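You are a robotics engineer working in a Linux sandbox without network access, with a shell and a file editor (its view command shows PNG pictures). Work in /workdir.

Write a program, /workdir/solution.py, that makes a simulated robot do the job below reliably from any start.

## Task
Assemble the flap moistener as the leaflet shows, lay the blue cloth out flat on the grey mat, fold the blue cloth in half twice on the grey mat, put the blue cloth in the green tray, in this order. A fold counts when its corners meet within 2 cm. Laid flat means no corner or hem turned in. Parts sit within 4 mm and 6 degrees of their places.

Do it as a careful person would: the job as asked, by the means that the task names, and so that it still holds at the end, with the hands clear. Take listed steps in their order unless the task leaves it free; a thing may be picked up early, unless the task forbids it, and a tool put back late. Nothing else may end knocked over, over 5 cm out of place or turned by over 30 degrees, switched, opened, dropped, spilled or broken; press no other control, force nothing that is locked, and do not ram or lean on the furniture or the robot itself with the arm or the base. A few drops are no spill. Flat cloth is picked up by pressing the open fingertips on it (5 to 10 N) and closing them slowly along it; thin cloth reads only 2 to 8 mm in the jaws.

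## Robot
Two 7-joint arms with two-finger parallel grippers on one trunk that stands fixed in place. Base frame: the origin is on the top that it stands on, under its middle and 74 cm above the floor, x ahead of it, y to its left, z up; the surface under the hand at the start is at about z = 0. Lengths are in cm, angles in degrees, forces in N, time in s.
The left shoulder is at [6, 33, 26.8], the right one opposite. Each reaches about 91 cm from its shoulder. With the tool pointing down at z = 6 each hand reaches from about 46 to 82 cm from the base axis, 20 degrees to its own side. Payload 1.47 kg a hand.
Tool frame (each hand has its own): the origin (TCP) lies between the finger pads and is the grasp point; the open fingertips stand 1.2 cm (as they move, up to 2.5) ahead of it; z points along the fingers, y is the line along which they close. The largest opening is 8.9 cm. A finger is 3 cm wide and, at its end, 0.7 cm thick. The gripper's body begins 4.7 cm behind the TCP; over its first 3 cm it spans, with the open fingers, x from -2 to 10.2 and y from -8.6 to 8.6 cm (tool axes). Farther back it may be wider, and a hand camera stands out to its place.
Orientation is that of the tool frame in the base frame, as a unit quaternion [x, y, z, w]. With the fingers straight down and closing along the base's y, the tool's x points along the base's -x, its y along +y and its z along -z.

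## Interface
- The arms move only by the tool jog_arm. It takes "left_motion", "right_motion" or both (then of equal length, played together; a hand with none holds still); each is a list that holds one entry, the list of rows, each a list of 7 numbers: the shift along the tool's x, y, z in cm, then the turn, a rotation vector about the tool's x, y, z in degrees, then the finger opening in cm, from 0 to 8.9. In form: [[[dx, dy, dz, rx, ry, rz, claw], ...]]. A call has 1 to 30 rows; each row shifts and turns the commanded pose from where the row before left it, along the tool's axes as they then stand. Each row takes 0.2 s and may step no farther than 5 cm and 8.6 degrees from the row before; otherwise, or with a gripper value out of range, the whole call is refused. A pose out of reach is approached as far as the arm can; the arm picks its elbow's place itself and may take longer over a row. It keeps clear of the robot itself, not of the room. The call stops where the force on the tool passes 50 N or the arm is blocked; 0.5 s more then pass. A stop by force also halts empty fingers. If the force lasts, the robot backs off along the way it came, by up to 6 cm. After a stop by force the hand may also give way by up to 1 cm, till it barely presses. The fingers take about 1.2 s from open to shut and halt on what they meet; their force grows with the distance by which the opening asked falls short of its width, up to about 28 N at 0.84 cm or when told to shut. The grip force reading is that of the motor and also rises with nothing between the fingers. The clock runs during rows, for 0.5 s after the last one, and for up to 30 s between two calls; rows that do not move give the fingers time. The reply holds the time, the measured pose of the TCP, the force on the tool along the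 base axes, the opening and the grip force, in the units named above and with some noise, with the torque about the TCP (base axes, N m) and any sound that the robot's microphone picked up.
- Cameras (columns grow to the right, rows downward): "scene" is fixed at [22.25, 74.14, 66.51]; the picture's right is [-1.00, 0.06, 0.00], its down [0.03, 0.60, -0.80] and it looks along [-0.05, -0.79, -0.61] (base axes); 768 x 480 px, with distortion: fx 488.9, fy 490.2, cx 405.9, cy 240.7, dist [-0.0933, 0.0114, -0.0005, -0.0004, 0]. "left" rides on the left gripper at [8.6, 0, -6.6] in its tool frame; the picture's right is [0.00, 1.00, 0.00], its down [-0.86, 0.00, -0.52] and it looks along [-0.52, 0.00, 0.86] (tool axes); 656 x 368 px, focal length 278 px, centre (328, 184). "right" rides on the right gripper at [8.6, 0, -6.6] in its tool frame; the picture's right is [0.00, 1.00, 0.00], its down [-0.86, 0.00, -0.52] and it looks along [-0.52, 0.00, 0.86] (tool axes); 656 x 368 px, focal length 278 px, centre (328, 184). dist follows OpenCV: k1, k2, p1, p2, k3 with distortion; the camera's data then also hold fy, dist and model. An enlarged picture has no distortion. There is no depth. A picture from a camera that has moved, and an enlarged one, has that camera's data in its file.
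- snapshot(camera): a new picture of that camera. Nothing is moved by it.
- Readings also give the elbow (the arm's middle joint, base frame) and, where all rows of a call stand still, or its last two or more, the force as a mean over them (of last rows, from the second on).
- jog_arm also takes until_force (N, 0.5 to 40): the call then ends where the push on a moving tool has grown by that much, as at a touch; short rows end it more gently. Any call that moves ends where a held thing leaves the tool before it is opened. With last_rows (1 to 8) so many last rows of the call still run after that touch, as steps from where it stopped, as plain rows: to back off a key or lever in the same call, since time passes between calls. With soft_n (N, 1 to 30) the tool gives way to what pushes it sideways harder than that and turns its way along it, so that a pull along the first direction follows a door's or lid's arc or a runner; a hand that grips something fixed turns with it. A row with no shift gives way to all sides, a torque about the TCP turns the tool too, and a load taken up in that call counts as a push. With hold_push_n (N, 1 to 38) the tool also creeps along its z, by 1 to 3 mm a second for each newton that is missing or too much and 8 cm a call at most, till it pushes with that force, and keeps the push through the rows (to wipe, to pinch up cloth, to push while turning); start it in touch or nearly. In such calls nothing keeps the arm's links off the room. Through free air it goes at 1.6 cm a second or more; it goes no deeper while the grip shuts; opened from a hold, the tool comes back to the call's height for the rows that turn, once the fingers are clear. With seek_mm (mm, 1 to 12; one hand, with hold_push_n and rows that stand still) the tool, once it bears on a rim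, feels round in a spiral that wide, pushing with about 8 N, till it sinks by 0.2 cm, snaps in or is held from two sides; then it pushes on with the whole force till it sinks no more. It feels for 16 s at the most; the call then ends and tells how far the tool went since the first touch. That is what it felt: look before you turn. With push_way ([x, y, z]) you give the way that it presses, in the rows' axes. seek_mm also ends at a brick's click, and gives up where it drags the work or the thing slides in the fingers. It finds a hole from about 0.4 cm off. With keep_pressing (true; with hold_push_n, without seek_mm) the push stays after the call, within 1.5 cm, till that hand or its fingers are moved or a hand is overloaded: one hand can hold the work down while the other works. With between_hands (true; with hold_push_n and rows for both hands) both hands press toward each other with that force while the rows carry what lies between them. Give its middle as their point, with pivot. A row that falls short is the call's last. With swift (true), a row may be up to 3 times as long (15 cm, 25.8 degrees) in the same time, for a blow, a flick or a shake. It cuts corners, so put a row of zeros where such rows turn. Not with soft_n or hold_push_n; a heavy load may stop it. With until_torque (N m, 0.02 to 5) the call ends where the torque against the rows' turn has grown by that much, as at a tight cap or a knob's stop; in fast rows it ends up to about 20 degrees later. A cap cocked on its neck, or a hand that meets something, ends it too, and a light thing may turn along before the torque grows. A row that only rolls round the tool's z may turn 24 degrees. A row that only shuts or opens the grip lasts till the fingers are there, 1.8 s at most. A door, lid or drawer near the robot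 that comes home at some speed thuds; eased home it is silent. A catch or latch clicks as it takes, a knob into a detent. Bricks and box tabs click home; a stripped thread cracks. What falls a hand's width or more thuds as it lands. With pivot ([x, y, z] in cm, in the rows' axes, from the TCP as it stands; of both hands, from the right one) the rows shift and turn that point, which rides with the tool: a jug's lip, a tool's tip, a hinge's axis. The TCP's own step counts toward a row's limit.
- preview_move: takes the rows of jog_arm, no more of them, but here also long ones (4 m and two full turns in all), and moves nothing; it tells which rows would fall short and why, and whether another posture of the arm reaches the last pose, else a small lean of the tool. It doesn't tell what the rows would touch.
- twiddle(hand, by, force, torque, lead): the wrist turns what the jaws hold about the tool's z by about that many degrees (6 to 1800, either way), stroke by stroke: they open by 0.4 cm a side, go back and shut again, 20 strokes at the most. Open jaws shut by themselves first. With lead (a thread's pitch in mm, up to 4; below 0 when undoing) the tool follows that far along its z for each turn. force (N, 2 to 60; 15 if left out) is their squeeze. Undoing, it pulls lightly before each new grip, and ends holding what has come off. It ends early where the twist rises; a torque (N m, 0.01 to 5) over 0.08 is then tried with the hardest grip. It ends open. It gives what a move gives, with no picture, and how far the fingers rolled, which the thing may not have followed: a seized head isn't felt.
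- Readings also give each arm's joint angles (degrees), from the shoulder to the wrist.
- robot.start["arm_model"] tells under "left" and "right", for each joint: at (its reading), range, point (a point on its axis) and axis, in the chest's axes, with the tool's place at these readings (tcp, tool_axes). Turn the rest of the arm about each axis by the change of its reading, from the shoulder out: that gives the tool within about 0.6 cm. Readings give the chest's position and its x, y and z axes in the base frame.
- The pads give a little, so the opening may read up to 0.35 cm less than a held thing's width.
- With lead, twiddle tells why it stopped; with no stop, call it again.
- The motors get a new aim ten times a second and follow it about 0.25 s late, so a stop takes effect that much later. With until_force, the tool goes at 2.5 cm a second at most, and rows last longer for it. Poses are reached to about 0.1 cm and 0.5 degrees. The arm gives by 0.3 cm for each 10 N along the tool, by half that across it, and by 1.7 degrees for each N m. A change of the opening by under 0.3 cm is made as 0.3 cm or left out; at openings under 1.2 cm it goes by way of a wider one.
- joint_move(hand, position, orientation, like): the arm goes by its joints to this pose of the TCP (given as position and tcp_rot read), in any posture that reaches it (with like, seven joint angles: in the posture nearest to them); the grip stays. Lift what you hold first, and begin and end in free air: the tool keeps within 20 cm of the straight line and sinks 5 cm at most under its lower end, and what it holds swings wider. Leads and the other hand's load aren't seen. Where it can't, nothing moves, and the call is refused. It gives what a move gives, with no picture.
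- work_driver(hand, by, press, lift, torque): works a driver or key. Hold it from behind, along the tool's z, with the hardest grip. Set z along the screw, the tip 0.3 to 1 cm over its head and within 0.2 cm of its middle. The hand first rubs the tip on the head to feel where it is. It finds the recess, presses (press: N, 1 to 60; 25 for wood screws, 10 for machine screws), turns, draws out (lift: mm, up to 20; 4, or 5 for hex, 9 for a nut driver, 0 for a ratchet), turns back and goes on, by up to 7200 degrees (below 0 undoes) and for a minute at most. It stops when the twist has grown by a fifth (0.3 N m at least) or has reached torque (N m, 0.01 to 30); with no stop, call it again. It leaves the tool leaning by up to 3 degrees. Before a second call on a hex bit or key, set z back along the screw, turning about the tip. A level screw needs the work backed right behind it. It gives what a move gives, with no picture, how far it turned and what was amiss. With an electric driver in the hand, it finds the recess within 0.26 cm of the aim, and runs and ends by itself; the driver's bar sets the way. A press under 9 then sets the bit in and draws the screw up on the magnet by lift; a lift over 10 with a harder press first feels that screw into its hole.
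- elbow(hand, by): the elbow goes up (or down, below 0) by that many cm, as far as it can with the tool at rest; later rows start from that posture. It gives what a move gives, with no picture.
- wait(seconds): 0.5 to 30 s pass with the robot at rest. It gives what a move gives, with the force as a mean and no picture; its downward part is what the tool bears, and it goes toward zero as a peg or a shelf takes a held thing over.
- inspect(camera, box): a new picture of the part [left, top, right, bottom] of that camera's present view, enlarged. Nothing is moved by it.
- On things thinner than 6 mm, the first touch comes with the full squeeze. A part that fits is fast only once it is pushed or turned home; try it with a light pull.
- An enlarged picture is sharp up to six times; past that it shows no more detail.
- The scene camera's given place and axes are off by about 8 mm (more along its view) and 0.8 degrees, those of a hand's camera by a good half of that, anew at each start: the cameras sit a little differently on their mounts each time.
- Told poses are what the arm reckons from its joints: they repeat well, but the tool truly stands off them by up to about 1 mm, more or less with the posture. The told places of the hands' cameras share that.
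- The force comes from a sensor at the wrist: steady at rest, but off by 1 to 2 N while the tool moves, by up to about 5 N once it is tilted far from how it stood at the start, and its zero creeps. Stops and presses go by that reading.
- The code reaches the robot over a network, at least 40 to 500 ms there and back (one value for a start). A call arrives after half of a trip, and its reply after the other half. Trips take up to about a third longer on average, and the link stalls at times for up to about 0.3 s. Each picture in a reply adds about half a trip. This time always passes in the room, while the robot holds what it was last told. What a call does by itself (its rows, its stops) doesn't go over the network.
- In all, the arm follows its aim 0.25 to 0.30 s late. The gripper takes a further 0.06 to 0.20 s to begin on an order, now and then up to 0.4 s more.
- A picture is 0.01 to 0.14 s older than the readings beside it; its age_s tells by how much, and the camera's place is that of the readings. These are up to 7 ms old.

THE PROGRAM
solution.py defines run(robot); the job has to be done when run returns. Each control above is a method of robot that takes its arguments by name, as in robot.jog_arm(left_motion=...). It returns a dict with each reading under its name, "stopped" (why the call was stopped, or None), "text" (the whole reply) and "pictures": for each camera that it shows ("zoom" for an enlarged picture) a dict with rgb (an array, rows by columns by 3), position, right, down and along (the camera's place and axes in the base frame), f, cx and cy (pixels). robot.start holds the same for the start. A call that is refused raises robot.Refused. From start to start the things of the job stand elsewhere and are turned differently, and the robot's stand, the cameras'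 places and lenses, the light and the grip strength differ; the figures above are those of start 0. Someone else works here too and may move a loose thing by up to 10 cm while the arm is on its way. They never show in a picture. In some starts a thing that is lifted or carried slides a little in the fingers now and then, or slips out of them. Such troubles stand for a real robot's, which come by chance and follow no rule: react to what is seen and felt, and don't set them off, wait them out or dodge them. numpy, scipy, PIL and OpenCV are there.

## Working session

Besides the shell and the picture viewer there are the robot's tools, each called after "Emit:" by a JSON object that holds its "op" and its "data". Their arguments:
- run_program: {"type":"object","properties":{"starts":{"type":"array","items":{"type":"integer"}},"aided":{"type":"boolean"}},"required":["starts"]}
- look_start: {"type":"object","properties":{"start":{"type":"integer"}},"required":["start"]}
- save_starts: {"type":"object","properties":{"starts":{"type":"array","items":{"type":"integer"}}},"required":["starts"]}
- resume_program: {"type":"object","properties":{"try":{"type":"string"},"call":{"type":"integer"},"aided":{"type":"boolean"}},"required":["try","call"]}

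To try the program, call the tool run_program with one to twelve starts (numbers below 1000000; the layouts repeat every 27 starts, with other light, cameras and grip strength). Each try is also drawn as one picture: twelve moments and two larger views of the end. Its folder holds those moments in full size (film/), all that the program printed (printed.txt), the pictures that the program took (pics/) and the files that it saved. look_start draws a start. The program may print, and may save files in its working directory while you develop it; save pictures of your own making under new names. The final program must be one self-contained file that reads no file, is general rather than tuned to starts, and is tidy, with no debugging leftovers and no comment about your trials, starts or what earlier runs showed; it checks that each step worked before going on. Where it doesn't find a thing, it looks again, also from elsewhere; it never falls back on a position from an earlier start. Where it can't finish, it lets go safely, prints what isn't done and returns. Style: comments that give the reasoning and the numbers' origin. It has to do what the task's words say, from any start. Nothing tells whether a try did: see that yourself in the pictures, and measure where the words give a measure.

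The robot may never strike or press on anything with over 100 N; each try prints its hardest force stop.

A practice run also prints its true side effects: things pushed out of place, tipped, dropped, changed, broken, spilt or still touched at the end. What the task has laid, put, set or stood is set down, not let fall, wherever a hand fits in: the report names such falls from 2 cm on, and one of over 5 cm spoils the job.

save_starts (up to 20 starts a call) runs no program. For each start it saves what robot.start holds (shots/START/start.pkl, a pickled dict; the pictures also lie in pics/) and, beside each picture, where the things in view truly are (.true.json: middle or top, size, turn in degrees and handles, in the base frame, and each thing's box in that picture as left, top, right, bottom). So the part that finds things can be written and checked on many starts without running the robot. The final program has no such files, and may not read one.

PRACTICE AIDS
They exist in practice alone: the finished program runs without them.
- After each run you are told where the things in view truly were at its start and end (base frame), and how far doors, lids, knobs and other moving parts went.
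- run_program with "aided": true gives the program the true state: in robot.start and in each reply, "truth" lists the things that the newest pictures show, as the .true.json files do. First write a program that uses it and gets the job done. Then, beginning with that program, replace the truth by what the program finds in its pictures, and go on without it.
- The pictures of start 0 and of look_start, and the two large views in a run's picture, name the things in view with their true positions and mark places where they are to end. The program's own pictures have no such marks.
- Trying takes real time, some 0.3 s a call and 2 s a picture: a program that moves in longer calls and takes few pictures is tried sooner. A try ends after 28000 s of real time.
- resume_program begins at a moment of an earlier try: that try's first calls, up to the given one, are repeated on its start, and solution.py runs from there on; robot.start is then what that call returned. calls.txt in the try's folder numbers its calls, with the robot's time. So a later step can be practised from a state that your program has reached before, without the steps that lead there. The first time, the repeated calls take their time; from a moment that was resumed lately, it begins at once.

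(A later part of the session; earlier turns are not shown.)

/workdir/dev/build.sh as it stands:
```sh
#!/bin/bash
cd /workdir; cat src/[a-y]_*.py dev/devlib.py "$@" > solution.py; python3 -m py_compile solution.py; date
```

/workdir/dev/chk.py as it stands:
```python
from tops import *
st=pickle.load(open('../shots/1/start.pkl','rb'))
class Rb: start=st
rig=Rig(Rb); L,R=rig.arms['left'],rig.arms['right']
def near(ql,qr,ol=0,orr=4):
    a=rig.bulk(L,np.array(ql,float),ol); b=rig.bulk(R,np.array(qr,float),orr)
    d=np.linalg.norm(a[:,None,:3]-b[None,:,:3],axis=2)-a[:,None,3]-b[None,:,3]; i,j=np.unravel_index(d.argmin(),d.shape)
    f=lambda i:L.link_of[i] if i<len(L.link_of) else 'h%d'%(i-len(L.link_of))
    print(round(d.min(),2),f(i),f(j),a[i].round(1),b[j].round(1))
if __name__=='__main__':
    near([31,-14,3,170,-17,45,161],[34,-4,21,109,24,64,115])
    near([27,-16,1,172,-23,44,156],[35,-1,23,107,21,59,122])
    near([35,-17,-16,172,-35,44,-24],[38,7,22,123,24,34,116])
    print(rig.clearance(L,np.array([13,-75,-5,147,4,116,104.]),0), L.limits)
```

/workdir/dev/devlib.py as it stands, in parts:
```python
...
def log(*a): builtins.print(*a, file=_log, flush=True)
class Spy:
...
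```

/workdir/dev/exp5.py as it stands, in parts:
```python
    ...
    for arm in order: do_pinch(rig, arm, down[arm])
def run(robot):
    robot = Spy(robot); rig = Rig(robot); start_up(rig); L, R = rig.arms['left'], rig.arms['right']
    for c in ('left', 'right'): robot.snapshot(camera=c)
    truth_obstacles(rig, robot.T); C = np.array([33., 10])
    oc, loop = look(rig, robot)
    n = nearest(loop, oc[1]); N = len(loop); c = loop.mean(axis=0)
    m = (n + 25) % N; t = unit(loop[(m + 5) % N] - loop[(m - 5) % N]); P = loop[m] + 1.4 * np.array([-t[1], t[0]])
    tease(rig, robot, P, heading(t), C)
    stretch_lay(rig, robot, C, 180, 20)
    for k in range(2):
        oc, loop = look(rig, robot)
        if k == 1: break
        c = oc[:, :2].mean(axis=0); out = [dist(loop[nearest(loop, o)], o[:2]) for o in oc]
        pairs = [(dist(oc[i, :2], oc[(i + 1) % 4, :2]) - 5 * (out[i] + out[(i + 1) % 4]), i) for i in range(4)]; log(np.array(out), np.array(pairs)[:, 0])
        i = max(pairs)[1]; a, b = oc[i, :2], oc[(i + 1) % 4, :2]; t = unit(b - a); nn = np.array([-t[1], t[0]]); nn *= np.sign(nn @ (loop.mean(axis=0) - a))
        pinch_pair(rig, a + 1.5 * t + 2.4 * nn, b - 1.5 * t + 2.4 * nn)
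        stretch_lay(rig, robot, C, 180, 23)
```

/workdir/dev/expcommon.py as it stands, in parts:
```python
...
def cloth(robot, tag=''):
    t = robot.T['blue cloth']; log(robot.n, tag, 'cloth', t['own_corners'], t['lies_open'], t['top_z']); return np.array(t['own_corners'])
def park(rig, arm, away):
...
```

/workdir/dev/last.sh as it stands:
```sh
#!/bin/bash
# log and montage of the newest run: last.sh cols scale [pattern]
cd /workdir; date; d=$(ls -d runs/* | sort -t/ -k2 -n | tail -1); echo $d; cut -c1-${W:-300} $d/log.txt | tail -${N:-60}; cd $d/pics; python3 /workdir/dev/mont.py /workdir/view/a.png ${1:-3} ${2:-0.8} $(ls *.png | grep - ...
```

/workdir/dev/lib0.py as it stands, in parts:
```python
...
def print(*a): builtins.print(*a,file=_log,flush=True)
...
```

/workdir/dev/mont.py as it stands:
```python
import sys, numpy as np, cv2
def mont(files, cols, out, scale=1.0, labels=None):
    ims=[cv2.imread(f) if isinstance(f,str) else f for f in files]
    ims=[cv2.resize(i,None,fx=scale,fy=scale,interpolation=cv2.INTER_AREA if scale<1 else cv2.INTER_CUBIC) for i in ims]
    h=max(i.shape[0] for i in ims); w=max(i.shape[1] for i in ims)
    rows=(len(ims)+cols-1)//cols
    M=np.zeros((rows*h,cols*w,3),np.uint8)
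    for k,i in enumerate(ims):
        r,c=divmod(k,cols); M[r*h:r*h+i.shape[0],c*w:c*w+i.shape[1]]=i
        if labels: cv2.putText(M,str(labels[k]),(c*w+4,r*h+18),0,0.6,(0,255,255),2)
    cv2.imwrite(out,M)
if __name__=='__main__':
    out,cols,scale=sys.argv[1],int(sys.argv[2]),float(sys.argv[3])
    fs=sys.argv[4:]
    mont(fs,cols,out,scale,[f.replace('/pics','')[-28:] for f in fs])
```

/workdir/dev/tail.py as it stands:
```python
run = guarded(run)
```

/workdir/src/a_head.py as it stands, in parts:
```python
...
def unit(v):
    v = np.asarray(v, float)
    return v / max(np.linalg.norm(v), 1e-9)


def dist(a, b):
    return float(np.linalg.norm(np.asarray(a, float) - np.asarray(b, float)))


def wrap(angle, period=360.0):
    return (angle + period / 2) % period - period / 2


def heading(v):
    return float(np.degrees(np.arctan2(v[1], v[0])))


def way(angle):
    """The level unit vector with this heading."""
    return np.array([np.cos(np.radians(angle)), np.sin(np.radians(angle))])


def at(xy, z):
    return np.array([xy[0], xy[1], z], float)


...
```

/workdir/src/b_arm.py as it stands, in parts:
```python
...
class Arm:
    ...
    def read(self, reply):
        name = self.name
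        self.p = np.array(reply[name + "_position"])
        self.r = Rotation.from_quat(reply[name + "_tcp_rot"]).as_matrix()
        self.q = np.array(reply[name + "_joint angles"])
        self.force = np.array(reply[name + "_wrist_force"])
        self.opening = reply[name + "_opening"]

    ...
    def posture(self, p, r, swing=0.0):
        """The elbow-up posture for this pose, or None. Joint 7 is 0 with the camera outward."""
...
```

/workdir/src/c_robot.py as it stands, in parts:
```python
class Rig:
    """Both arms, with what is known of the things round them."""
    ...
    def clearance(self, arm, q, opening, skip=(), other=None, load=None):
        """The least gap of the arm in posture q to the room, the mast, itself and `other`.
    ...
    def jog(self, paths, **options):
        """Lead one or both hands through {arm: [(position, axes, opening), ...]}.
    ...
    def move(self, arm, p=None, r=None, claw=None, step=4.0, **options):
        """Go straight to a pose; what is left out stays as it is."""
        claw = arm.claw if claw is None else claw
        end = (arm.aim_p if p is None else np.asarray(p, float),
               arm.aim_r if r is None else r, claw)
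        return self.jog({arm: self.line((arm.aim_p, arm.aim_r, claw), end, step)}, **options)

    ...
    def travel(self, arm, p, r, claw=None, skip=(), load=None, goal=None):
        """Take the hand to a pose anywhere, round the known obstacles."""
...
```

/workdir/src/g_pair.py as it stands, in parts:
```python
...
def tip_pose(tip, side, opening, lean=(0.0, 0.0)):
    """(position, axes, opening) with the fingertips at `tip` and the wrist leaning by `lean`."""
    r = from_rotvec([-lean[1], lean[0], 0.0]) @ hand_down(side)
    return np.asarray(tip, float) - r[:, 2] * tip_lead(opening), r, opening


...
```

```bash
cd /workdir; for s in 1 10 13 23; do echo == $s; grep -v '^  \|Trace' runs/011_start$s/log.txt | cut -c1-200; grep -h -i 'passed\|50 N\|limit\|overload' runs/011_start$s/spy.txt | cut -c1-380; done; cd dev; sed -i 's/t\[.top_z.\]<12 and v.told_r\[2,2\]<-0.96/t["top_z"]<14 and v.told_r[2,2]<-0.8/' tops.py; python3 tops.py 4 ../runs/011*
```

```text
== 1
7 top cloth [[20.6, 22.4, 0.1], [25.5, 10.9, 0.2], [22.1, 20.7, 4.4], [19.8, 28.8, 0.1]] 0.22 6.5
tease left 1.7196121518756409
pinch left [27.83 14.26  2.76] 0.0
17 trail cloth [[20.6, 22.5, 0.1], [23.5, 10.2, 0.2], [23.7, 20.4, 4.3], [20.9, 30.1, 0.1]] 0.27 6.0
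Q [ 61.33 -25.35]
pinch right [ 56.74 -22.78   5.14] 0.0
lift -0.9934519507127689
stretched False 37.02660718855679 [ 0.1  0.  -0.1] [-0.3 -0.2 -0.2] 0.0 0.0
23 hang cloth [[20.6, 22.5, 0.1], [23.5, 10.2, 0.2], [23.7, 20.4, 4.3], [20.9, 30.1, 0.1]] 0.27 6.0
lay -0.8994308524806346
laid 0.0 0.0 [ 0.3 -0.1  0.5] [ 9.1 -2.4 16.6]
31 top cloth [[19.9, 22.0, 0.1], [23.9, 10.1, 0.2], [24.4, 21.8, 3.9], [18.3, 29.8, 0.1]] 0.29 5.7
[1.   0.37 5.48 0.47] [  5.7  -17.52 -19.68   0.61]
TypeError: 'NoneType' object is not subscriptable

18 38 37.4 jog_arm {} R10 p[56.48, -22.62, 7.16] f[0.0, -0.4, -0.2] o3.99 q[0, 21, 11, 117, -6, 41, -73] stops so far: 1, the hardest at 50 N stopped in row 10 (right hand): the force on the tool passed its limit at 50 N (the readings are from after the stop); the commanded pose is now the measured one
19 39 38.8 jog_arm {'until_force': 3} R27 p[56.8, -22.78, 6.86] f[0.1, -0.1, -0.1] o3.99 q[0, 22, 11, 116, -6, 41, -73] stops so far: 1, the hardest at 50 N stopped in row 4 (right hand): the force on the tool changed by as much as was asked; the commanded pose now lies on the row's line, as far along as the tool got
20 41 41.8 jog_arm {'hold_push_n': 7} R7 p[56.74, -22.78, 5.14] f[0.1, -0.1, -0.1] o0.0 q[0, 24, 11, 117, -7, 39, -73] stops so far: 1, the hardest at 50 N
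21 43 45.3 jog_arm {} L13 p[49.7, 21.12, 32.18] f[0.1, 0.0, 0.0] o0.0 q[39, -5, -22, 107, -2, 77, -99] R13 p[49.99, -0.95, 32.53] f[0.3, 0.1, -0.1] o0.0 q[26, 13, 11, 84, -2, 82, -24] stops so far: 1, the hardest at 50 N
22 45 49.0 jog_arm {'until_force': 3} L15 p[49.72, 28.57, 32.2] f[0.1, 0.0, -0.1] o0.0 q[35, -8, -26, 110, -4, 77, -107] R15 p[50.03, -8.45, 32.49] f[-0.3, -0.2, -0.2] o0.0 q[20, 4, 8, 95, 0, 79, -32] stops so far: 1, the hardest at 50 N
24 52 54.3 jog_arm {} L22 p[23.42, 28.12, 2.8] f[0.3, -0.1, 0.5] o0.0 q[34, -22, -26, 174, -12, 39, -96] R22 p[23.55, -7.76, 4.02] f[9.1, -2.4, 16.6] o0.0 q[33, -7, 23, 162, 6, 23, -11] stops so far: 1, the hardest at 50 N
25 56 56.3 jog_arm {} L1 p[23.44, 28.12, 2.87] f[-0.3, 0.1, 2.4] o4.05 q[34, -22, -26, 174, -12, 39, -96] R1 p[23.5, -7.72, 4.0] f[0.1, -0.2, -0.4] o3.99 q[33, -7, 23, 162, 6, 24, -11] stops so far: 1, the hardest at 50 N
26 58 57.6 jog_arm {} L3 p[23.28, 28.1, 11.78] f[0.4, 0.1, 0.0] o3.99 q[31, -44, -20, 169, -11, 67, -93] R3 p[23.08, -7.97, 12.22] f[0.2, 0.1, 0.2] o3.99 q[36, -25, 20, 158, 11, 45, -15] stops so far: 1, the hardest at 50 N
27 62 63.5 jog_arm {} L26 p[15.31, 69.58, 29.73] f[0.0, -0.4, 0.3] o3.99 q[-35, -24, -33, 124, -13, 76, 11] stops so far: 1, the hardest at 50 N
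28 63 65.2 joint_move {} L0 p[15.81, 69.66, 30.0] f[0.1, 0.1, 0.2] o3.99 q[-72, -19, -2, 124, 0, 74, 0] stops so far: 1, the hardest at 50 N
29 64 67.8 jog_arm {} R10 p[21.87, 16.03, 38.88] f[-0.2, 0.4, -0.2] o8.88 q[37, -8, 33, 104, 1, 64, 10] stops so far: 1, the hardest at 50 N
30 65 69.4 joint_move {} R0 p[21.79, 15.98, 38.88] f[0.0, -0.3, -0.5] o8.88 q[75, -7, -1, 105, -4, 63, 15] stops so far: 1, the hardest at 50 N
== 10
9 top cloth [[30.1, 22.6, 0.9], [30.6, 11.4, 0.2], [27.6, 20.2, 3.1], [32.0, 29.0, 0.1]] 0.2 7.6
tease left 1.9361855583316037
pinch left [35.14 15.01  2.84] 0.53
19 trail cloth [[29.5, 14.7, 0.1], [36.0, 15.9, 4.8], [28.3, 20.9, 4.1], [37.2, 14.5, 0.1]] 0.24 10.6
Q [ 68.66 -24.78]
pinch right [ 60.15 -20.8    7.23] 0.0
lift 1.5601961757117206
stretched False 36.91022040687221 [ 0.2 -0.5 -0.2] [-0.1  0.   0.1] 0.47 0.0
25 hang cloth [[51.8, 36.0, 2.5], [53.5, 26.0, 18.0], [46.7, 30.3, 23.3], [54.4, 32.0, 8.4]] 0.13 31.3
lay -0.8994320270953992
laid 0.47 0.0 [ 1.6 -0.9  5.8] [ 4.8 -0.4  0.6]
31 top cloth [[51.1, 39.3, 0.6], [30.0, 27.3, 0.2], [29.7, 27.5, 0.1], [48.4, 34.0, 0.3]] 0.35 2.8
[0.83 0.79 0.89 0.11] [16.17 -8.04 14.79  1.24]
pair 1.3962777204865424 (0, 0)
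pinch left [48.6  40.68  2.76] 0.35
pinch right [30.17 30.42  2.84] 0.75
lift 1.65
stretched True 26.141922121651735 [-0.1 -2.8 -0.3] [0.5 2.  0. ] 0.15 0.2
42 hang cloth [[51.1, 23.6, 28.4], [50.6, 4.0, 13.1], [50.3, -7.8, 21.3], [53.5, 10.5, 21.3]] 0.15 31.1
lay -0.39849484285917247
laid 0.15 0.2 [-0.2 -1.6  0.1] [ 8.1  6.2 10.9]
49 top cloth [[20.6, 23.2, 1.1], [37.4, 2.4, 0.1], [30.4, -7.3, 1.5], [33.1, 9.3, 0.5]] 0.4 3.5
20 71 45.5 jog_arm {} R12 p[60.14, -20.98, 8.87] f[-0.4, -0.4, 0.1] o3.95 q[3, 25, 9, 108, -6, 46, -73] stops so far: 1, the hardest at 50 N stopped in row 11 (right hand): the force on the tool passed its limit at 50 N (the readings are from after the stop); the commanded pose is now the measured one
21 74 46.6 jog_arm {'until_force': 3} R30 p[60.19, -20.81, 9.0] f[-1.1, -0.4, 0.6] o3.92 q[3, 25, 9, 107, -6, 47, -73] stops so far: 1, the hardest at 50 N stopped in row 2 (right hand): the force on the tool changed by as much as was asked; the commanded pose now lies on the row's line, as far along as the tool got
22 80 49.8 jog_arm {'hold_push_n': 7} R7 p[60.15, -20.8, 7.23] f[0.0, -0.3, 0.2] o0.0 q[4, 27, 9, 108, -6, 44, -72] stops so far: 1, the hardest at 50 N
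23 87 52.8 jog_arm {} L11 p[49.92, 20.98, 32.13] f[0.2, -0.5, 0.1] o0.47 q[49, -5, -32, 106, -3, 78, -103] R11 p[50.11, -1.05, 32.55] f[0.1, -0.1, 0.1] o0.0 q[23, 13, 14, 84, -3, 82, -19] stops so far: 1, the hardest at 50 N
24 95 56.5 jog_arm {'until_force': 3} L15 p[49.91, 28.4, 32.12] f[0.2, -0.5, -0.2] o0.47 q[44, -8, -35, 109, -5, 78, -110] R15 p[50.13, -8.49, 32.5] f[-0.1, 0.0, 0.1] o0.0 q[17, 5, 11, 95, -1, 80, -28] stops so far: 1, the hardest at 50 N
26 109 61.9 jog_arm {} L22 p[23.67, 27.95, 3.05] f[1.6, -0.9, 5.8] o0.47 q[42, -24, -36, 173, -18, 41, -96] R22 p[23.15, -7.85, 3.43] f[4.8, -0.4, 0.6] o0.0 q[30, -6, 26, 162, 7, 23, -7] stops so far: 1, the hardest at 50 N
27 114 64.2 jog_arm {} L1 p[23.72, 27.93, 3.14] f[-0.1, -0.6, 3.3] o4.0 q[42, -24, -36, 173, -18, 41, -96] R1 p[23.2, -7.83, 3.51] f[1.2, -0.4, 2.5] o4.08 q[30, -6, 26, 162, 7, 23, -7] stops so far: 1, the hardest at 50 N
28 116 65.4 jog_arm {} L3 p[23.52, 27.96, 11.87] f[0.4, -0.7, 0.7] o4.0 q[38, -45, -28, 168, -16, 68, -93] R3 p[23.0, -8.04, 12.29] f[-0.3, -0.3, 0.2] o4.0 q[34, -25, 22, 158, 13, 46, -13] stops so far: 1, the hardest at 50 N
29 118 69.1 jog_arm {} R11 p[44.09, -32.82, 30.03] f[0.3, 0.2, 0.1] o4.0 q[2, -18, -1, 124, 0, 75, 0] stops so far: 1, the hardest at 50 N
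30 120 72.5 jog_arm {} L14 p[30.62, 34.18, 38.75] f[0.0, -0.4, -0.1] o8.88 q[7, -58, -10, 138, 0, 83, -29] stops so far: 1, the hardest at 50 N
32 123 75.8 jog_arm {} L11 p[51.97, 42.68, 11.13] f[0.2, -0.2, 0.0] o4.0 q[-4, 9, -7, 126, 1, 44, 17] stops so far: 1, the hardest at 50 N
33 126 81.7 jog_arm {} R22 p[26.66, 28.29, 11.64] f[0.2, -0.3, 0.0] o4.0 q[55, 43, 23, 76, -17, 63, 51] stops so far: 1, the hardest at 50 N
34 127 82.9 jog_arm {} L3 p[48.48, 40.7, 3.16] f[0.0, -0.4, 0.1] o4.0 q[-3, 14, -6, 136, 1, 29, 18] stops so far: 1, the hardest at 50 N
35 129 84.3 jog_arm {'until_force': 3} L7 p[48.5, 40.77, 2.74] f[0.1, -0.9, 1.8] o4.0 q[-4, 14, -5, 136, 2, 28, 18] stops so far: 1, the hardest at 50 N stopped in row 4 (left hand): the force on the tool changed by as much as was asked; the commanded pose now lies on the row's line, as far along as the tool got
36 143 92.1 jog_arm {'hold_push_n': 7} L7 p[48.6, 40.68, 2.76] f[-0.1, -1.1, 6.0] o0.35 q[-4, 14, -5, 136, 2, 28, 18] stops so far: 1, the hardest at 50 N
37 146 93.5 jog_arm {} R3 p[30.06, 30.27, 3.58] f[0.3, -0.3, 0.0] o4.0 q[56, 56, 20, 66, -19, 60, 48] stops so far: 1, the hardest at 50 N
38 150 95.1 jog_arm {'until_force': 3} R7 p[30.15, 30.32, 2.85] f[-0.1, -0.2, 1.7] o4.0 q[56, 57, 20, 66, -19, 59, 48] stops so far: 1, the hardest at 50 N stopped in row 5 (right hand): the force on the tool changed by as much as was asked; the commanded pose now lies on the row's line, as far along as the tool got
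39 172 103.1 jog_arm {'hold_push_n': 7} R7 p[30.17, 30.42, 2.84] f[0.8, -0.9, 7.1] o0.75 q[56, 57, 20, 66, -19, 59, 48] stops so far: 1, the hardest at 50 N
40 182 106.5 jog_arm {} L14 p[52.08, 19.74, 32.29] f[0.1, -0.6, -0.5] o0.15 q[14, 12, 0, 84, 3, 97, 104] R14 p[51.55, 0.26, 31.84] f[0.2, 0.1, 0.2] o0.2 q[13, 19, 28, 79, -9, 83, -48] stops so far: 1, the hardest at 50 N
41 188 108.9 jog_arm {'until_force': 3} L17 p[52.04, 23.1, 32.34] f[-0.1, -2.8, -0.3] o0.15 q[11, 10, -1, 86, 3, 96, 100] R17 p[51.55, -3.07, 31.94] f[0.5, 2.0, 0.0] o0.2 q[9, 14, 27, 85, -6, 81, -53] stops so far: 1, the hardest at 50 N stopped in row 9 (left hand): the force on the tool changed by as much as was asked; the commanded pose now lies on the row's line, as far alo
43 205 114.5 jog_arm {} L24 p[22.09, 22.75, 3.03] f[-0.2, -1.6, 0.1] o0.15 q[22, -19, 6, 173, 13, 39, 106] R24 p[22.04, -2.32, 3.78] f[8.1, 6.2, 10.9] o0.2 q[21, 0, 41, 155, -1, 24, -26] stops so far: 1, the hardest at 50 N
44 210 116.8 jog_arm {} L1 p[22.13, 22.74, 3.12] f[-0.6, -0.8, 2.5] o3.95 q[22, -20, 6, 173, 13, 39, 106] R1 p[21.91, -2.3, 3.8] f[0.7, -0.2, 0.7] o4.0 q[21, 0, 41, 155, -1, 24, -26] stops so far: 1, the hardest at 50 N
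45 212 118.1 jog_arm {} L3 p[22.09, 22.68, 12.11] f[0.3, -0.6, 0.2] o3.95 q[20, -40, 6, 167, 10, 65, 109] R3 p[21.64, -2.89, 12.14] f[0.6, -0.3, 0.0] o4.0 q[26, -18, 36, 151, 15, 45, -39] stops so far: 1, the hardest at 50 N
46 214 121.5 jog_arm {} L12 p[38.78, 51.97, 30.21] f[0.4, -0.6, -0.1] o3.95 q[14, -25, -36, 124, -15, 77, 14] stops so far: 1, the hardest at 50 N
47 215 123.1 joint_move {} L0 p[38.9, 51.95, 29.93] f[0.0, -0.6, -0.1] o3.95 q[-29, -19, 0, 124, 0, 74, 0] stops so far: 1, the hardest at 50 N
48 216 125.3 jog_arm {} R7 p[23.78, -0.18, 38.89] f[0.6, -0.1, 0.1] o8.88 q[23, -40, 25, 127, 22, 72, -17] stops so far: 1, the hardest at 50 N
== 13
9 top cloth [[21.4, 24.4, 0.4], [24.5, 12.3, 0.2], [22.0, 21.9, 4.5], [22.3, 32.1, 0.1]] 0.22 6.5
tease left 1.931249473998205
pinch left [27.63 16.61  2.87] 0.88
19 trail cloth [[35.0, 1.8, 0.2], [40.9, 8.7, 1.4], [33.1, 28.4, 11.8], [38.0, 7.3, 0.3]] 0.31 12.0
Q [ 64.14 -21.65]
pinch right [ 59.93 -19.1    6.15] 0.0
lift 0.3931736241247512
stretched False 37.13586750979468 [ 0.7 -0.2 -0.3] [-0.2 -0.3  0.2] 0.23 0.0
25 hang cloth [[50.3, 27.9, 0.1], [55.1, 24.6, 11.3], [52.4, 32.7, 33.8], [54.9, 28.5, 7.2]] 0.12 33.8
lay 1.65
laid 0.23 0.0 [ 2.4 -0.3  8.1] [0.2 0.1 0.3]
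31 top cloth [[49.7, 28.5, 0.3], [39.8, 21.1, 0.1], [20.5, 23.7, 2.5], [47.9, 25.7, 0.2]] 0.35 3.9
[0.1  0.2  0.42 0.53] [10.86 16.39 22.72  0.15]
pair 0.7917476989191243 (0, 180)
pinch left [46.31 27.99  2.8 ] 0.36
pinch right [21.94 26.34  2.63] 0.32
TypeError: 'NoneType' object is not subscriptable

20 71 50.9 jog_arm {} R10 p[59.81, -19.33, 7.39] f[-7.2, -0.9, 3.7] o4.0 q[2, 26, 12, 110, -10, 40, -69] stops so far: 1, the hardest at 71 N stopped in row 10 (right hand): the force on the tool passed its limit at 71 N (the readings are from after the stop); the commanded pose is now the measured one
== 23
8 top cloth [[23.8, 23.4, 1.0], [26.3, 12.1, 0.2], [24.0, 23.7, 5.5], [24.5, 33.7, 0.1]] 0.24 6.4
tease left 1.77594608247149
pinch left [28.89 16.92  2.98] 0.24
18 trail cloth [[31.3, -4.8, 0.1], [31.9, 11.9, 0.2], [31.4, 28.5, 9.1], [31.7, 6.3, 0.1]] 0.34 11.2
Q [32.3  -2.23]
pinch right [32.62 -2.02  2.63] 0.43
lift 1.65
stretched True 33.4630781264602 [ 0.4 -1.9 -0.6] [ 0.   2.2 -0.6] 0.24 0.24
24 hang cloth [[50.1, -9.1, 30.0], [49.8, 12.1, 18.6], [48.2, 32.3, 28.6], [48.7, 10.3, 11.9]] 0.14 31.7
lay 0.2641113645050911
laid 0.24 0.24 [ 0.4 -1.6  0.6] [0.4 1.9 0.6]
30 top cloth [[24.3, -9.1, 0.1], [33.4, 11.3, 0.1], [25.0, 31.2, 0.1], [38.8, 10.1, 0.1]] 0.5 2.2
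[0.94 5.26 0.49 0.83] [-8.67 -7.16 18.57 15.17]
pair 1.3181417274060703 (180, 180)
pinch left [24.04 28.23  2.85] 0.31
pinch right [36.15 10.17  2.76] 0.24
lift 1.7157698745453622
stretched True 23.804403848899227 [-0.2 -1.3  0.4] [ 0.4  1.5 -0.2] 0.29 0.24
42 hang cloth [[51.9, -7.1, 8.2], [52.7, 20.3, 9.5], [52.0, 22.7, 28.1], [52.6, -2.8, 26.9]] 0.14 31.6
lay -1.0022873246472224
laid 0.31 0.24 [ 0.6 -0.3  0.3] [0.8 0.2 1.6]
49 top cloth [[42.3, -6.8, 1.6], [40.3, 21.5, 0.5], [23.6, 22.6, 0.2], [24.7, -3.0, 0.2]] 0.75 1.9
```

View /workdir/view/a.png

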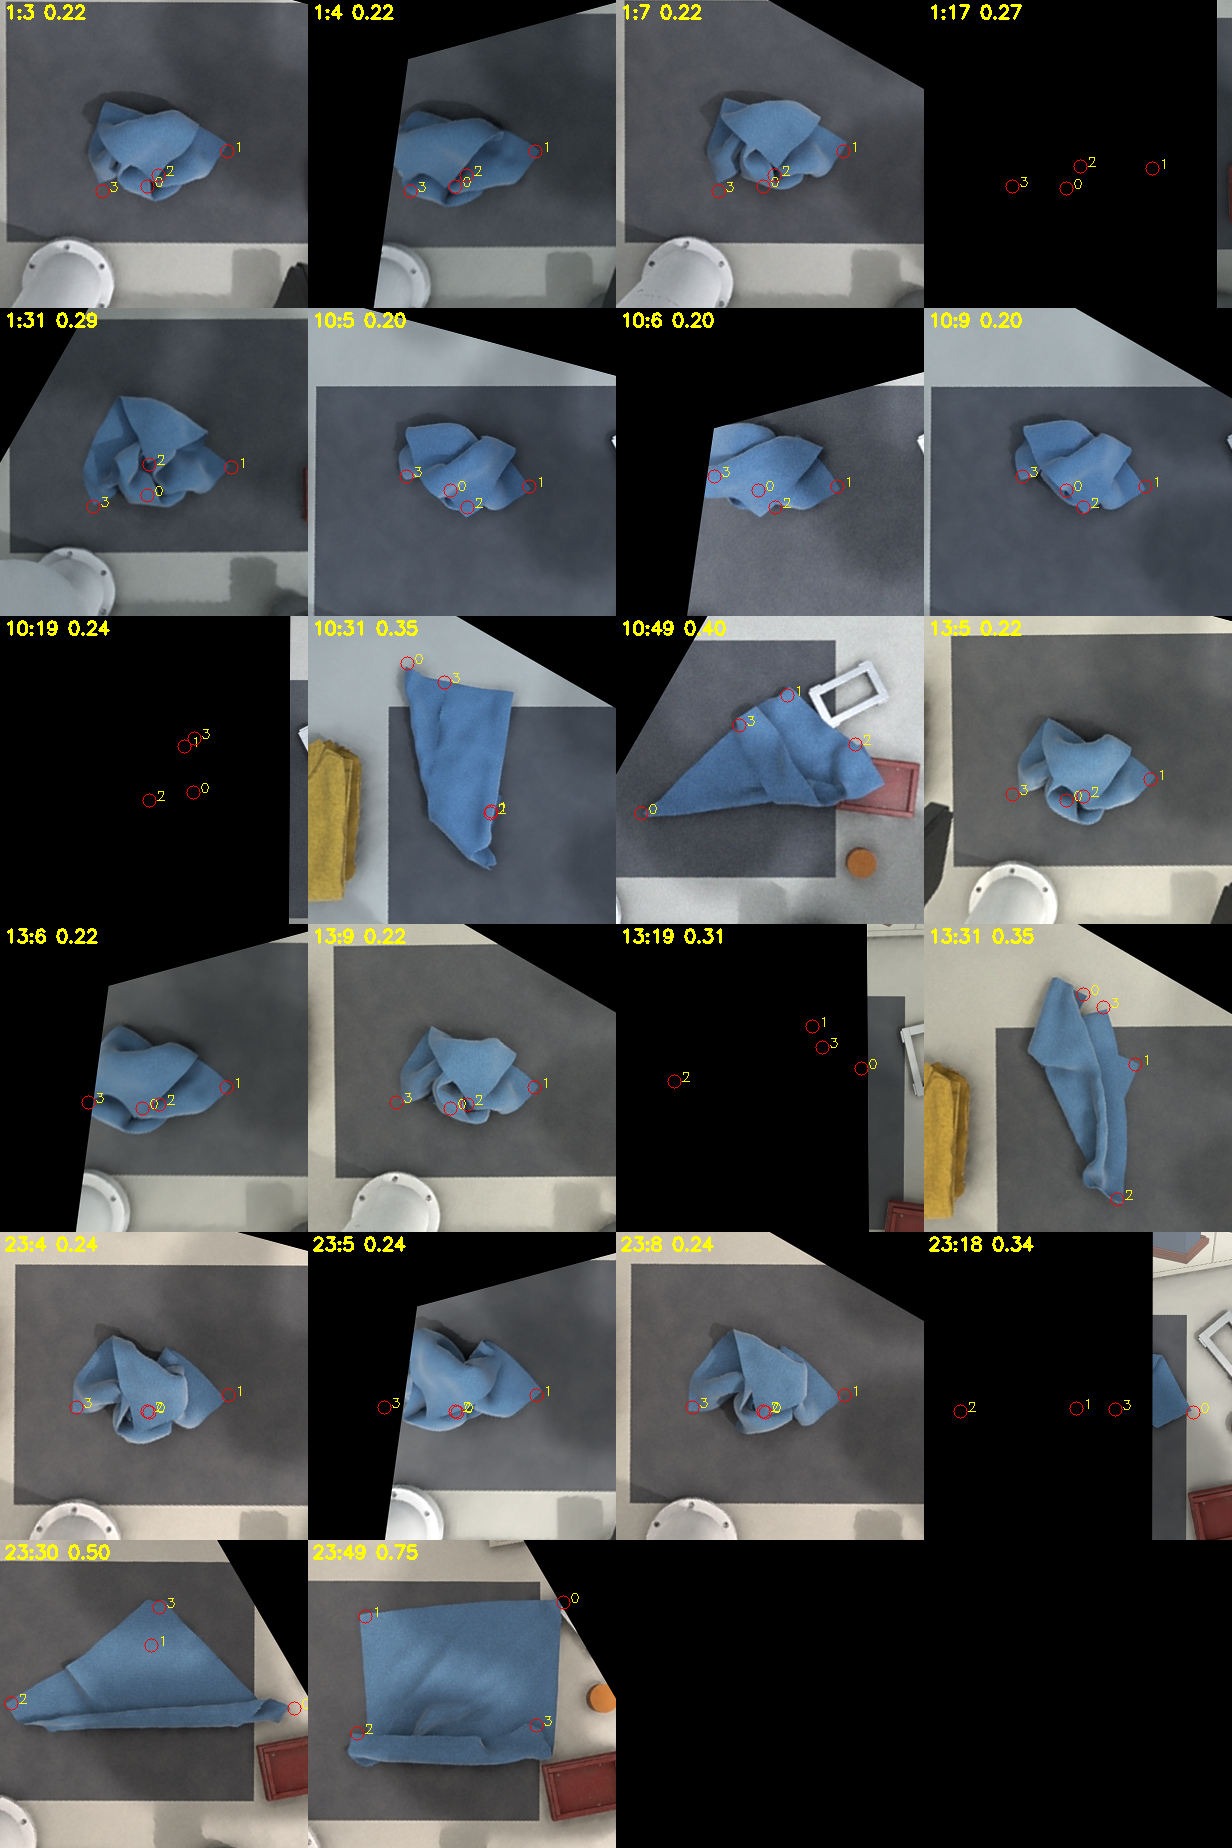

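```bash
cd /workdir
python3 - <<'E'
import re
s=open('/workdir/dev/exp5.py').read()
s=s[:s.index('def run(robot):')]
open('/workdir/dev/exp5lib.py','w').write(s)
E
cat > dev/exp6.py <<'E'
def tipzoom(robot, arm, tag):
    z = robot.inspect(camera=arm.name, box=[228, 140, 428, 270]); log(robot.n, 'ZOOM', tag, arm.opening)
def small_pinch(rig, arm, xy, side, o, f=7):
    p, r, o = tip_pose(at(xy, 0), side, o)
    rig.move(arm, p + [0, 0, 1.0], r, o)
    rig.move(arm, p - [0, 0, 0.8], step=0.3, until_force=3)
    tipzoom(rig.robot, arm, 'down')
    rig.jog({arm: [(arm.aim_p, arm.aim_r, c) for c in [o] + list(np.linspace(o, 0, 6))]}, hold_push_n=f)
    log('pinch', arm.name, arm.p, arm.opening)
def run(robot):
    robot = Spy(robot); rig = Rig(robot); L, R = rig.arms['left'], rig.arms['right']
    robot.wait(seconds=0.5); robot.snapshot(camera='right'); park(rig, R, np.array([35., 15]))
    for name, o in (('diag', 2.5), ('along', 2.5), ('across', 2.0), ('diag', 3.5)):
        robot.snapshot(camera='left'); oc = cloth(robot); c = oc[1, :2]; u = unit(oc[0, :2] - c); v = np.array([u[1], -u[0]])
        d = unit(u + v)
        xy, side = dict(diag=(c + d * (o / 2 + 0.2), heading(d) + 90), along=(c + u * (o / 2 + 0.5) + v * -0.2, heading(-v)), across=(c + u * 1.2 + v * (o / 2 - 0.2), heading(-u)))[name]
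        side = wrap(side - 30, 180) + 30
        p, r, _ = tip_pose(at(xy, 6), side, o); rig.travel(L, p, r, o)
        log('=====', name, o); small_pinch(rig, L, xy, side, o); tipzoom(robot, L, 'shut')
        p0 = L.aim_p; rig.move(L, p0 + at(d * 2, 6)); tipzoom(robot, L, 'up'); cloth(robot)
        rig.move(L, p0 + [0, 0, 0.4]); rig.move(L, claw=o); rig.move(L, p0 + [0, 0, 3]); tipzoom(robot, L, 'released'); cloth(robot)
E
dev/build.sh dev/expcommon.py dev/exp5lib.py dev/exp6.py dev/tail.py
```

```text
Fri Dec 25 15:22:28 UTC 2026
```

Emit:
{"op": "resume_program", "data": {"try": "runs/011_start23", "call": 48, "aided": true}}

```text
start 23: the program ran to its end; ended at 204 s after 54 calls; force stops 0; side effects: none; picture: runs/012_start23/film.png
truly, at the start (base frame, cm): moistener foot middle [16.4, -10.3, 0.8], turned -79.0 degrees; blue well middle [18.7, -26.7, 2.6], turned 178.0 degrees; felt wick middle [28.8, -12.5, 0.9], turned 130.0 degrees; white roller middle [32.9, -23.1, 2.2], turned -3.0 degrees; steel collar middle [40.0, -10.8, 0.6], turned -140.0 degrees; blue cloth middle [27.6, 22.7, 2.5], its own corners [[23.8, 23.4, 1.0], [26.3, 12.1, 0.2], [24.0, 23.7, 5.5], [24.5, 33.7, 0.1]], 24% lying open; grey mat top [28.3, 19.0, 0.0], turned -90.0 degrees; green tray top [31.5, -43.7, 0.4], turned -93.0 degrees; roller chock middle [33.1, -23.1, 0.6], turned -93.0 degrees; moistener leaflet middle [63.1, -15.7, 13.3], turned -80.0 degrees; green tray middle [31.5, -43.7, 1.1], turned -93.0 degrees
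truly, at the end (base frame, cm): moistener foot middle [16.4, -10.3, 0.8], turned -79.0 degrees; blue well middle [18.7, -26.7, 2.6], turned 178.0 degrees; felt wick middle [28.8, -12.5, 0.9], turned 130.0 degrees; white roller middle [32.9, -23.1, 2.2], turned -3.0 degrees; steel collar middle [40.0, -10.8, 0.6], turned -140.0 degrees; blue cloth middle [31.2, 9.6, 0.3], its own corners [[44.4, -5.1, 0.1], [42.5, 22.5, 0.1], [25.1, 24.6, 0.8], [26.4, -1.3, 0.2]], 79% lying open; grey mat top [28.3, 19.0, 0.0], turned -90.0 degrees; green tray top [31.5, -43.7, 0.4], turned -93.0 degrees; green tray middle [31.5, -43.7, 1.1], turned -93.0 degrees; folded yellow t-shirt middle [30.6, 53.8, 3.0], turned -89.0 degrees; folded yellow t-shirt middle [30.1, 54.2, 1.0], turned -91.0 degrees; roller chock middle [33.1, -23.1, 0.6], turned -93.0 degrees; moistener leaflet middle [63.1, -15.7, 13.3], turned -80.0 degrees
```

```bash
cd /workdir; M=16 W=160 dev/last.sh 4 0.5 zoom; python3 -c "
import cv2;print(cv2.imread('/workdir/view/a.png').shape)"
```

```text
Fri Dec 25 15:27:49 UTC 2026
runs/012_start23
3  cloth [[42.3, -6.8, 1.6], [40.3, 21.5, 0.5], [23.6, 22.6, 0.2], [24.7, -3.0, 0.2]] 0.75 1.9
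===== diag 2.5
7 ZOOM down 2.52
pinch left [39.46 20.18  2.62] 0.24
9 ZOOM shut 0.24
11 ZOOM up 0.24
11  cloth [[42.9, -6.1, 1.5], [38.4, 19.2, 5.1], [23.6, 22.8, 0.4], [25.0, -2.9, 0.2]] 0.74 6.7
15 ZOOM released 2.52
15  cloth [[42.9, -6.1, 1.5], [40.7, 21.9, 0.1], [23.6, 22.8, 0.3], [25.0, -2.9, 0.2]] 0.77 1.9
16  cloth [[42.9, -6.1, 1.5], [40.7, 21.9, 0.1], [23.6, 22.8, 0.3], [25.0, -2.9, 0.2]] 0.77 1.9
===== along 2.5
20 ZOOM down 2.52
pinch left [41.14 20.11  2.62] 0.12
22 ZOOM shut 0.12
24 ZOOM up 0.12
24  cloth [[43.8, -5.4, 0.1], [38.9, 20.0, 4.9], [23.7, 23.3, 0.6], [25.7, -2.3, 0.2]] 0.75 6.2
28 ZOOM released 2.52
28  cloth [[43.7, -5.5, 0.1], [40.8, 22.4, 0.1], [23.7, 23.3, 0.6], [25.7, -2.3, 0.2]] 0.79 1.8
29  cloth [[43.7, -5.5, 0.1], [40.8, 22.4, 0.1], [23.7, 23.3, 0.6], [25.7, -2.3, 0.2]] 0.79 1.8
===== across 2.0
33 ZOOM down 1.99
pinch left [40.16 21.23  2.58] 0.0
35 ZOOM shut 0.0
37 ZOOM up 0.0
37  cloth [[43.7, -5.6, 0.1], [41.6, 22.5, 0.1], [23.8, 23.4, 0.6], [25.6, -2.3, 0.2]] 0.8 1.8
41 ZOOM released 1.99
41  cloth [[43.7, -5.6, 0.1], [42.4, 22.6, 0.1], [24.2, 23.5, 0.7], [25.7, -2.2, 0.2]] 0.79 1.8
42  cloth [[43.7, -5.6, 0.1], [42.4, 22.6, 0.1], [24.2, 23.5, 0.7], [25.7, -2.2, 0.2]] 0.79 1.8
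===== diag 3.5
46 ZOOM down 3.48
pinch left [41.05 21.09  2.63] 0.29
48 ZOOM shut 0.29
50 ZOOM up 0.29
50  cloth [[44.4, -5.2, 0.1], [40.1, 19.9, 5.3], [25.2, 24.6, 0.8], [26.4, -1.3, 0.2]] 0.74 6.9
54 ZOOM released 3.48
54  cloth [[44.4, -5.1, 0.1], [42.5, 22.5, 0.1], [25.1, 24.6, 0.8], [26.4, -1.3, 0.2]] 0.79 1.8
(736, 1312, 3)
```

View /workdir/view/a.png

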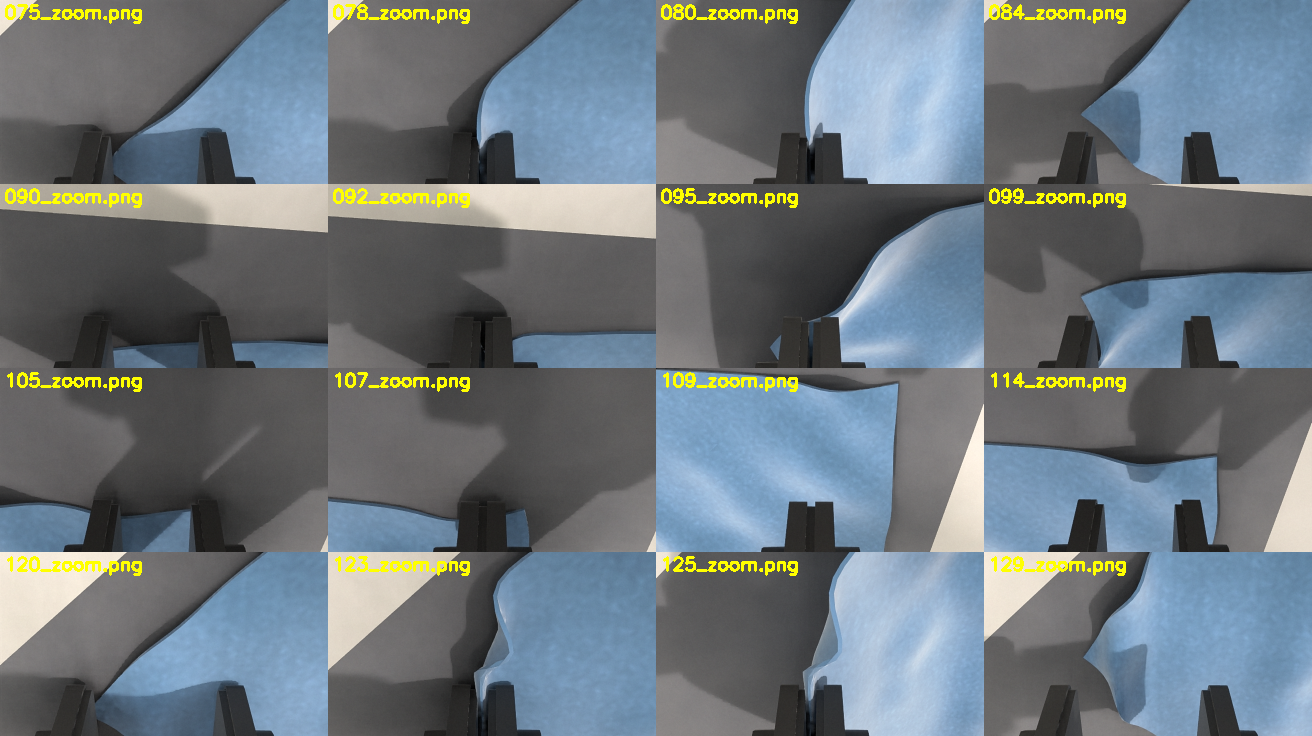

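```bash
cd /workdir
cd dev; cat > chk2.py <<'E'
from chk import *
def tab(arm,xy,z=0.5,o=2.5):
    out=heading(np.array(xy)-arm.base); print(arm.name,xy,z,'radius %.1f'%dist(xy,arm.base),'out %.0f'%out)
    for lean in (0,15,25,35,45):
        row=[]
        for side in range(-135,181,45):
            p,r,_=tip_pose(at(xy,z),side,o,lean*way(out)); row.append(max(rig.clearance(arm,arm.posture(p,r,s),o) for s in (0,)))
        print('  lean',lean,' '.join('%6.1f'%x for x in row))
print('sides',list(range(-135,181,45)))
tab(L,(17.3,24)); tab(L,(17.3,29)); tab(L,(13.5,24),29); tab(L,(13.5,29),29); tab(R,(20.5,-32)); tab(R,(1.7,-13.1)); tab(L,(1.7,-13.1)); tab(R,(12,-7))
E
python3 chk2.py
```

```text
sides [-135, -90, -45, 0, 45, 90, 135, 180]
left (17.3, 24) 0.5 radius 14.4 out -38
  lean 0  -99.0  -99.0  -99.0  -99.0  -99.0  -99.0  -99.0  -99.0
  lean 15  -99.0  -99.0  -99.0  -99.0  -99.0  -99.0  -99.0  -99.0
  lean 25    3.3    3.5    4.2    3.7    3.3    3.5  -99.0    3.7
  lean 35    2.5    2.8    2.2    3.0    2.5    2.8  -99.0    3.0
  lean 45    1.6    2.0    0.0    1.3    1.6    2.0  -99.0    2.3
left (17.3, 29) 0.5 radius 12.0 out -19
  lean 0  -99.0  -99.0  -99.0  -99.0  -99.0  -99.0  -99.0  -99.0
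  lean 15  -99.0  -99.0  -99.0  -99.0  -99.0  -99.0  -99.0  -99.0
  lean 25    3.4    3.3    3.9    4.0    3.4    3.3    1.2    0.7
  lean 35    2.6    2.6    2.6    2.4    2.6    2.6    3.2    2.7
  lean 45    1.8    1.7    0.6    0.3    1.8    1.7    2.6    2.8
left (13.5, 24) 29 radius 11.7 out -50
  lean 0    4.0    3.9    4.6    3.8    4.0    3.9  -99.0    3.8
  lean 15    4.2    4.1    4.7    4.0    4.2    4.1  -99.0    4.0
  lean 25    4.4    4.3    4.8    4.2    4.4    4.3  -99.0    4.2
  lean 35    4.7    4.6    5.1    4.5    4.7    4.6  -99.0    4.5
  lean 45    5.0    4.9    5.3    4.8    5.0    4.9  -99.0    4.8
left (13.5, 29) 29 radius 8.5 out -28
  lean 0    0.7    0.6    1.1    0.8    0.7    0.6    1.1    0.8
  lean 15    1.0    1.0    1.4    1.2    1.0    1.0    1.4    1.2
  lean 25    1.2    1.2    1.5    1.4    1.2    1.2    1.5    1.4
  lean 35    1.6    1.5    1.8    1.7    1.6    1.5    1.8    1.7
  lean 45    1.9    1.9    2.1    2.0    1.9    1.9    2.1    2.0
right (20.5, -32) 0.5 radius 14.5 out 4
  lean 0  -99.0  -99.0  -99.0  -99.0  -99.0  -99.0  -99.0  -99.0
  lean 15  -99.0  -99.0  -99.0  -99.0  -99.0  -99.0  -99.0  -99.0
  lean 25    3.6    3.3    3.5    4.3    3.6    3.3    3.5  -99.0
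  lean 35    3.0    2.5    2.8    2.2    3.0    2.5    2.8  -99.0
  lean 45    2.2    1.6    2.0    0.0    1.5    1.6    2.0  -99.0
right (1.7, -13.1) 0.5 radius 20.4 out 102
  lean 0  -99.0  -99.0  -99.0  -99.0  -99.0  -99.0  -99.0  -99.0
  lean 15   -0.5   -1.8   -0.5   -1.1   -0.4   -6.0   -2.1   -1.1
  lean 25   -4.1   -4.1   -4.1   -4.1   -4.1   -7.3   -4.1   -4.1
  lean 35   -6.2   -6.3   -6.2   -6.2   -6.2   -6.4   -6.2   -6.2
  lean 45   -6.7   -8.3   -6.7   -7.1   -6.7   -7.5   -6.7   -7.1
left (1.7, -13.1) 0.5 radius 46.3 out -95
  lean 0   -0.6   -0.5   -0.5   -0.5   -0.5  -99.0   -0.6   -0.6
  lean 15    2.8    2.8    2.8    2.8    2.8  -99.0    2.6    2.8
  lean 25    3.4    3.4    3.4    3.3    3.4  -99.0    3.4    3.3
  lean 35    3.0    2.2    2.8    2.5    3.0  -99.0    2.8    2.5
  lean 45    1.4    0.0    2.0    1.6    2.2  -99.0    2.0    1.6
right (12, -7) 0.5 radius 26.7 out 77
  lean 0    0.5    1.0   -0.7    0.8    0.5    1.0   -3.8   -0.4
  lean 15   -0.4   -0.4   -1.3   -1.2   -0.4   -0.4   -2.5   -2.2
  lean 25   -0.3   -0.7   -0.8   -1.8   -0.3   -0.7   -1.8   -3.4
  lean 35    0.2   -0.5    0.2   -1.7    0.2   -0.5   -1.3   -4.0
  lean 45   -0.6    0.2    0.6   -0.9    0.2    0.2   -0.6   -3.5
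```

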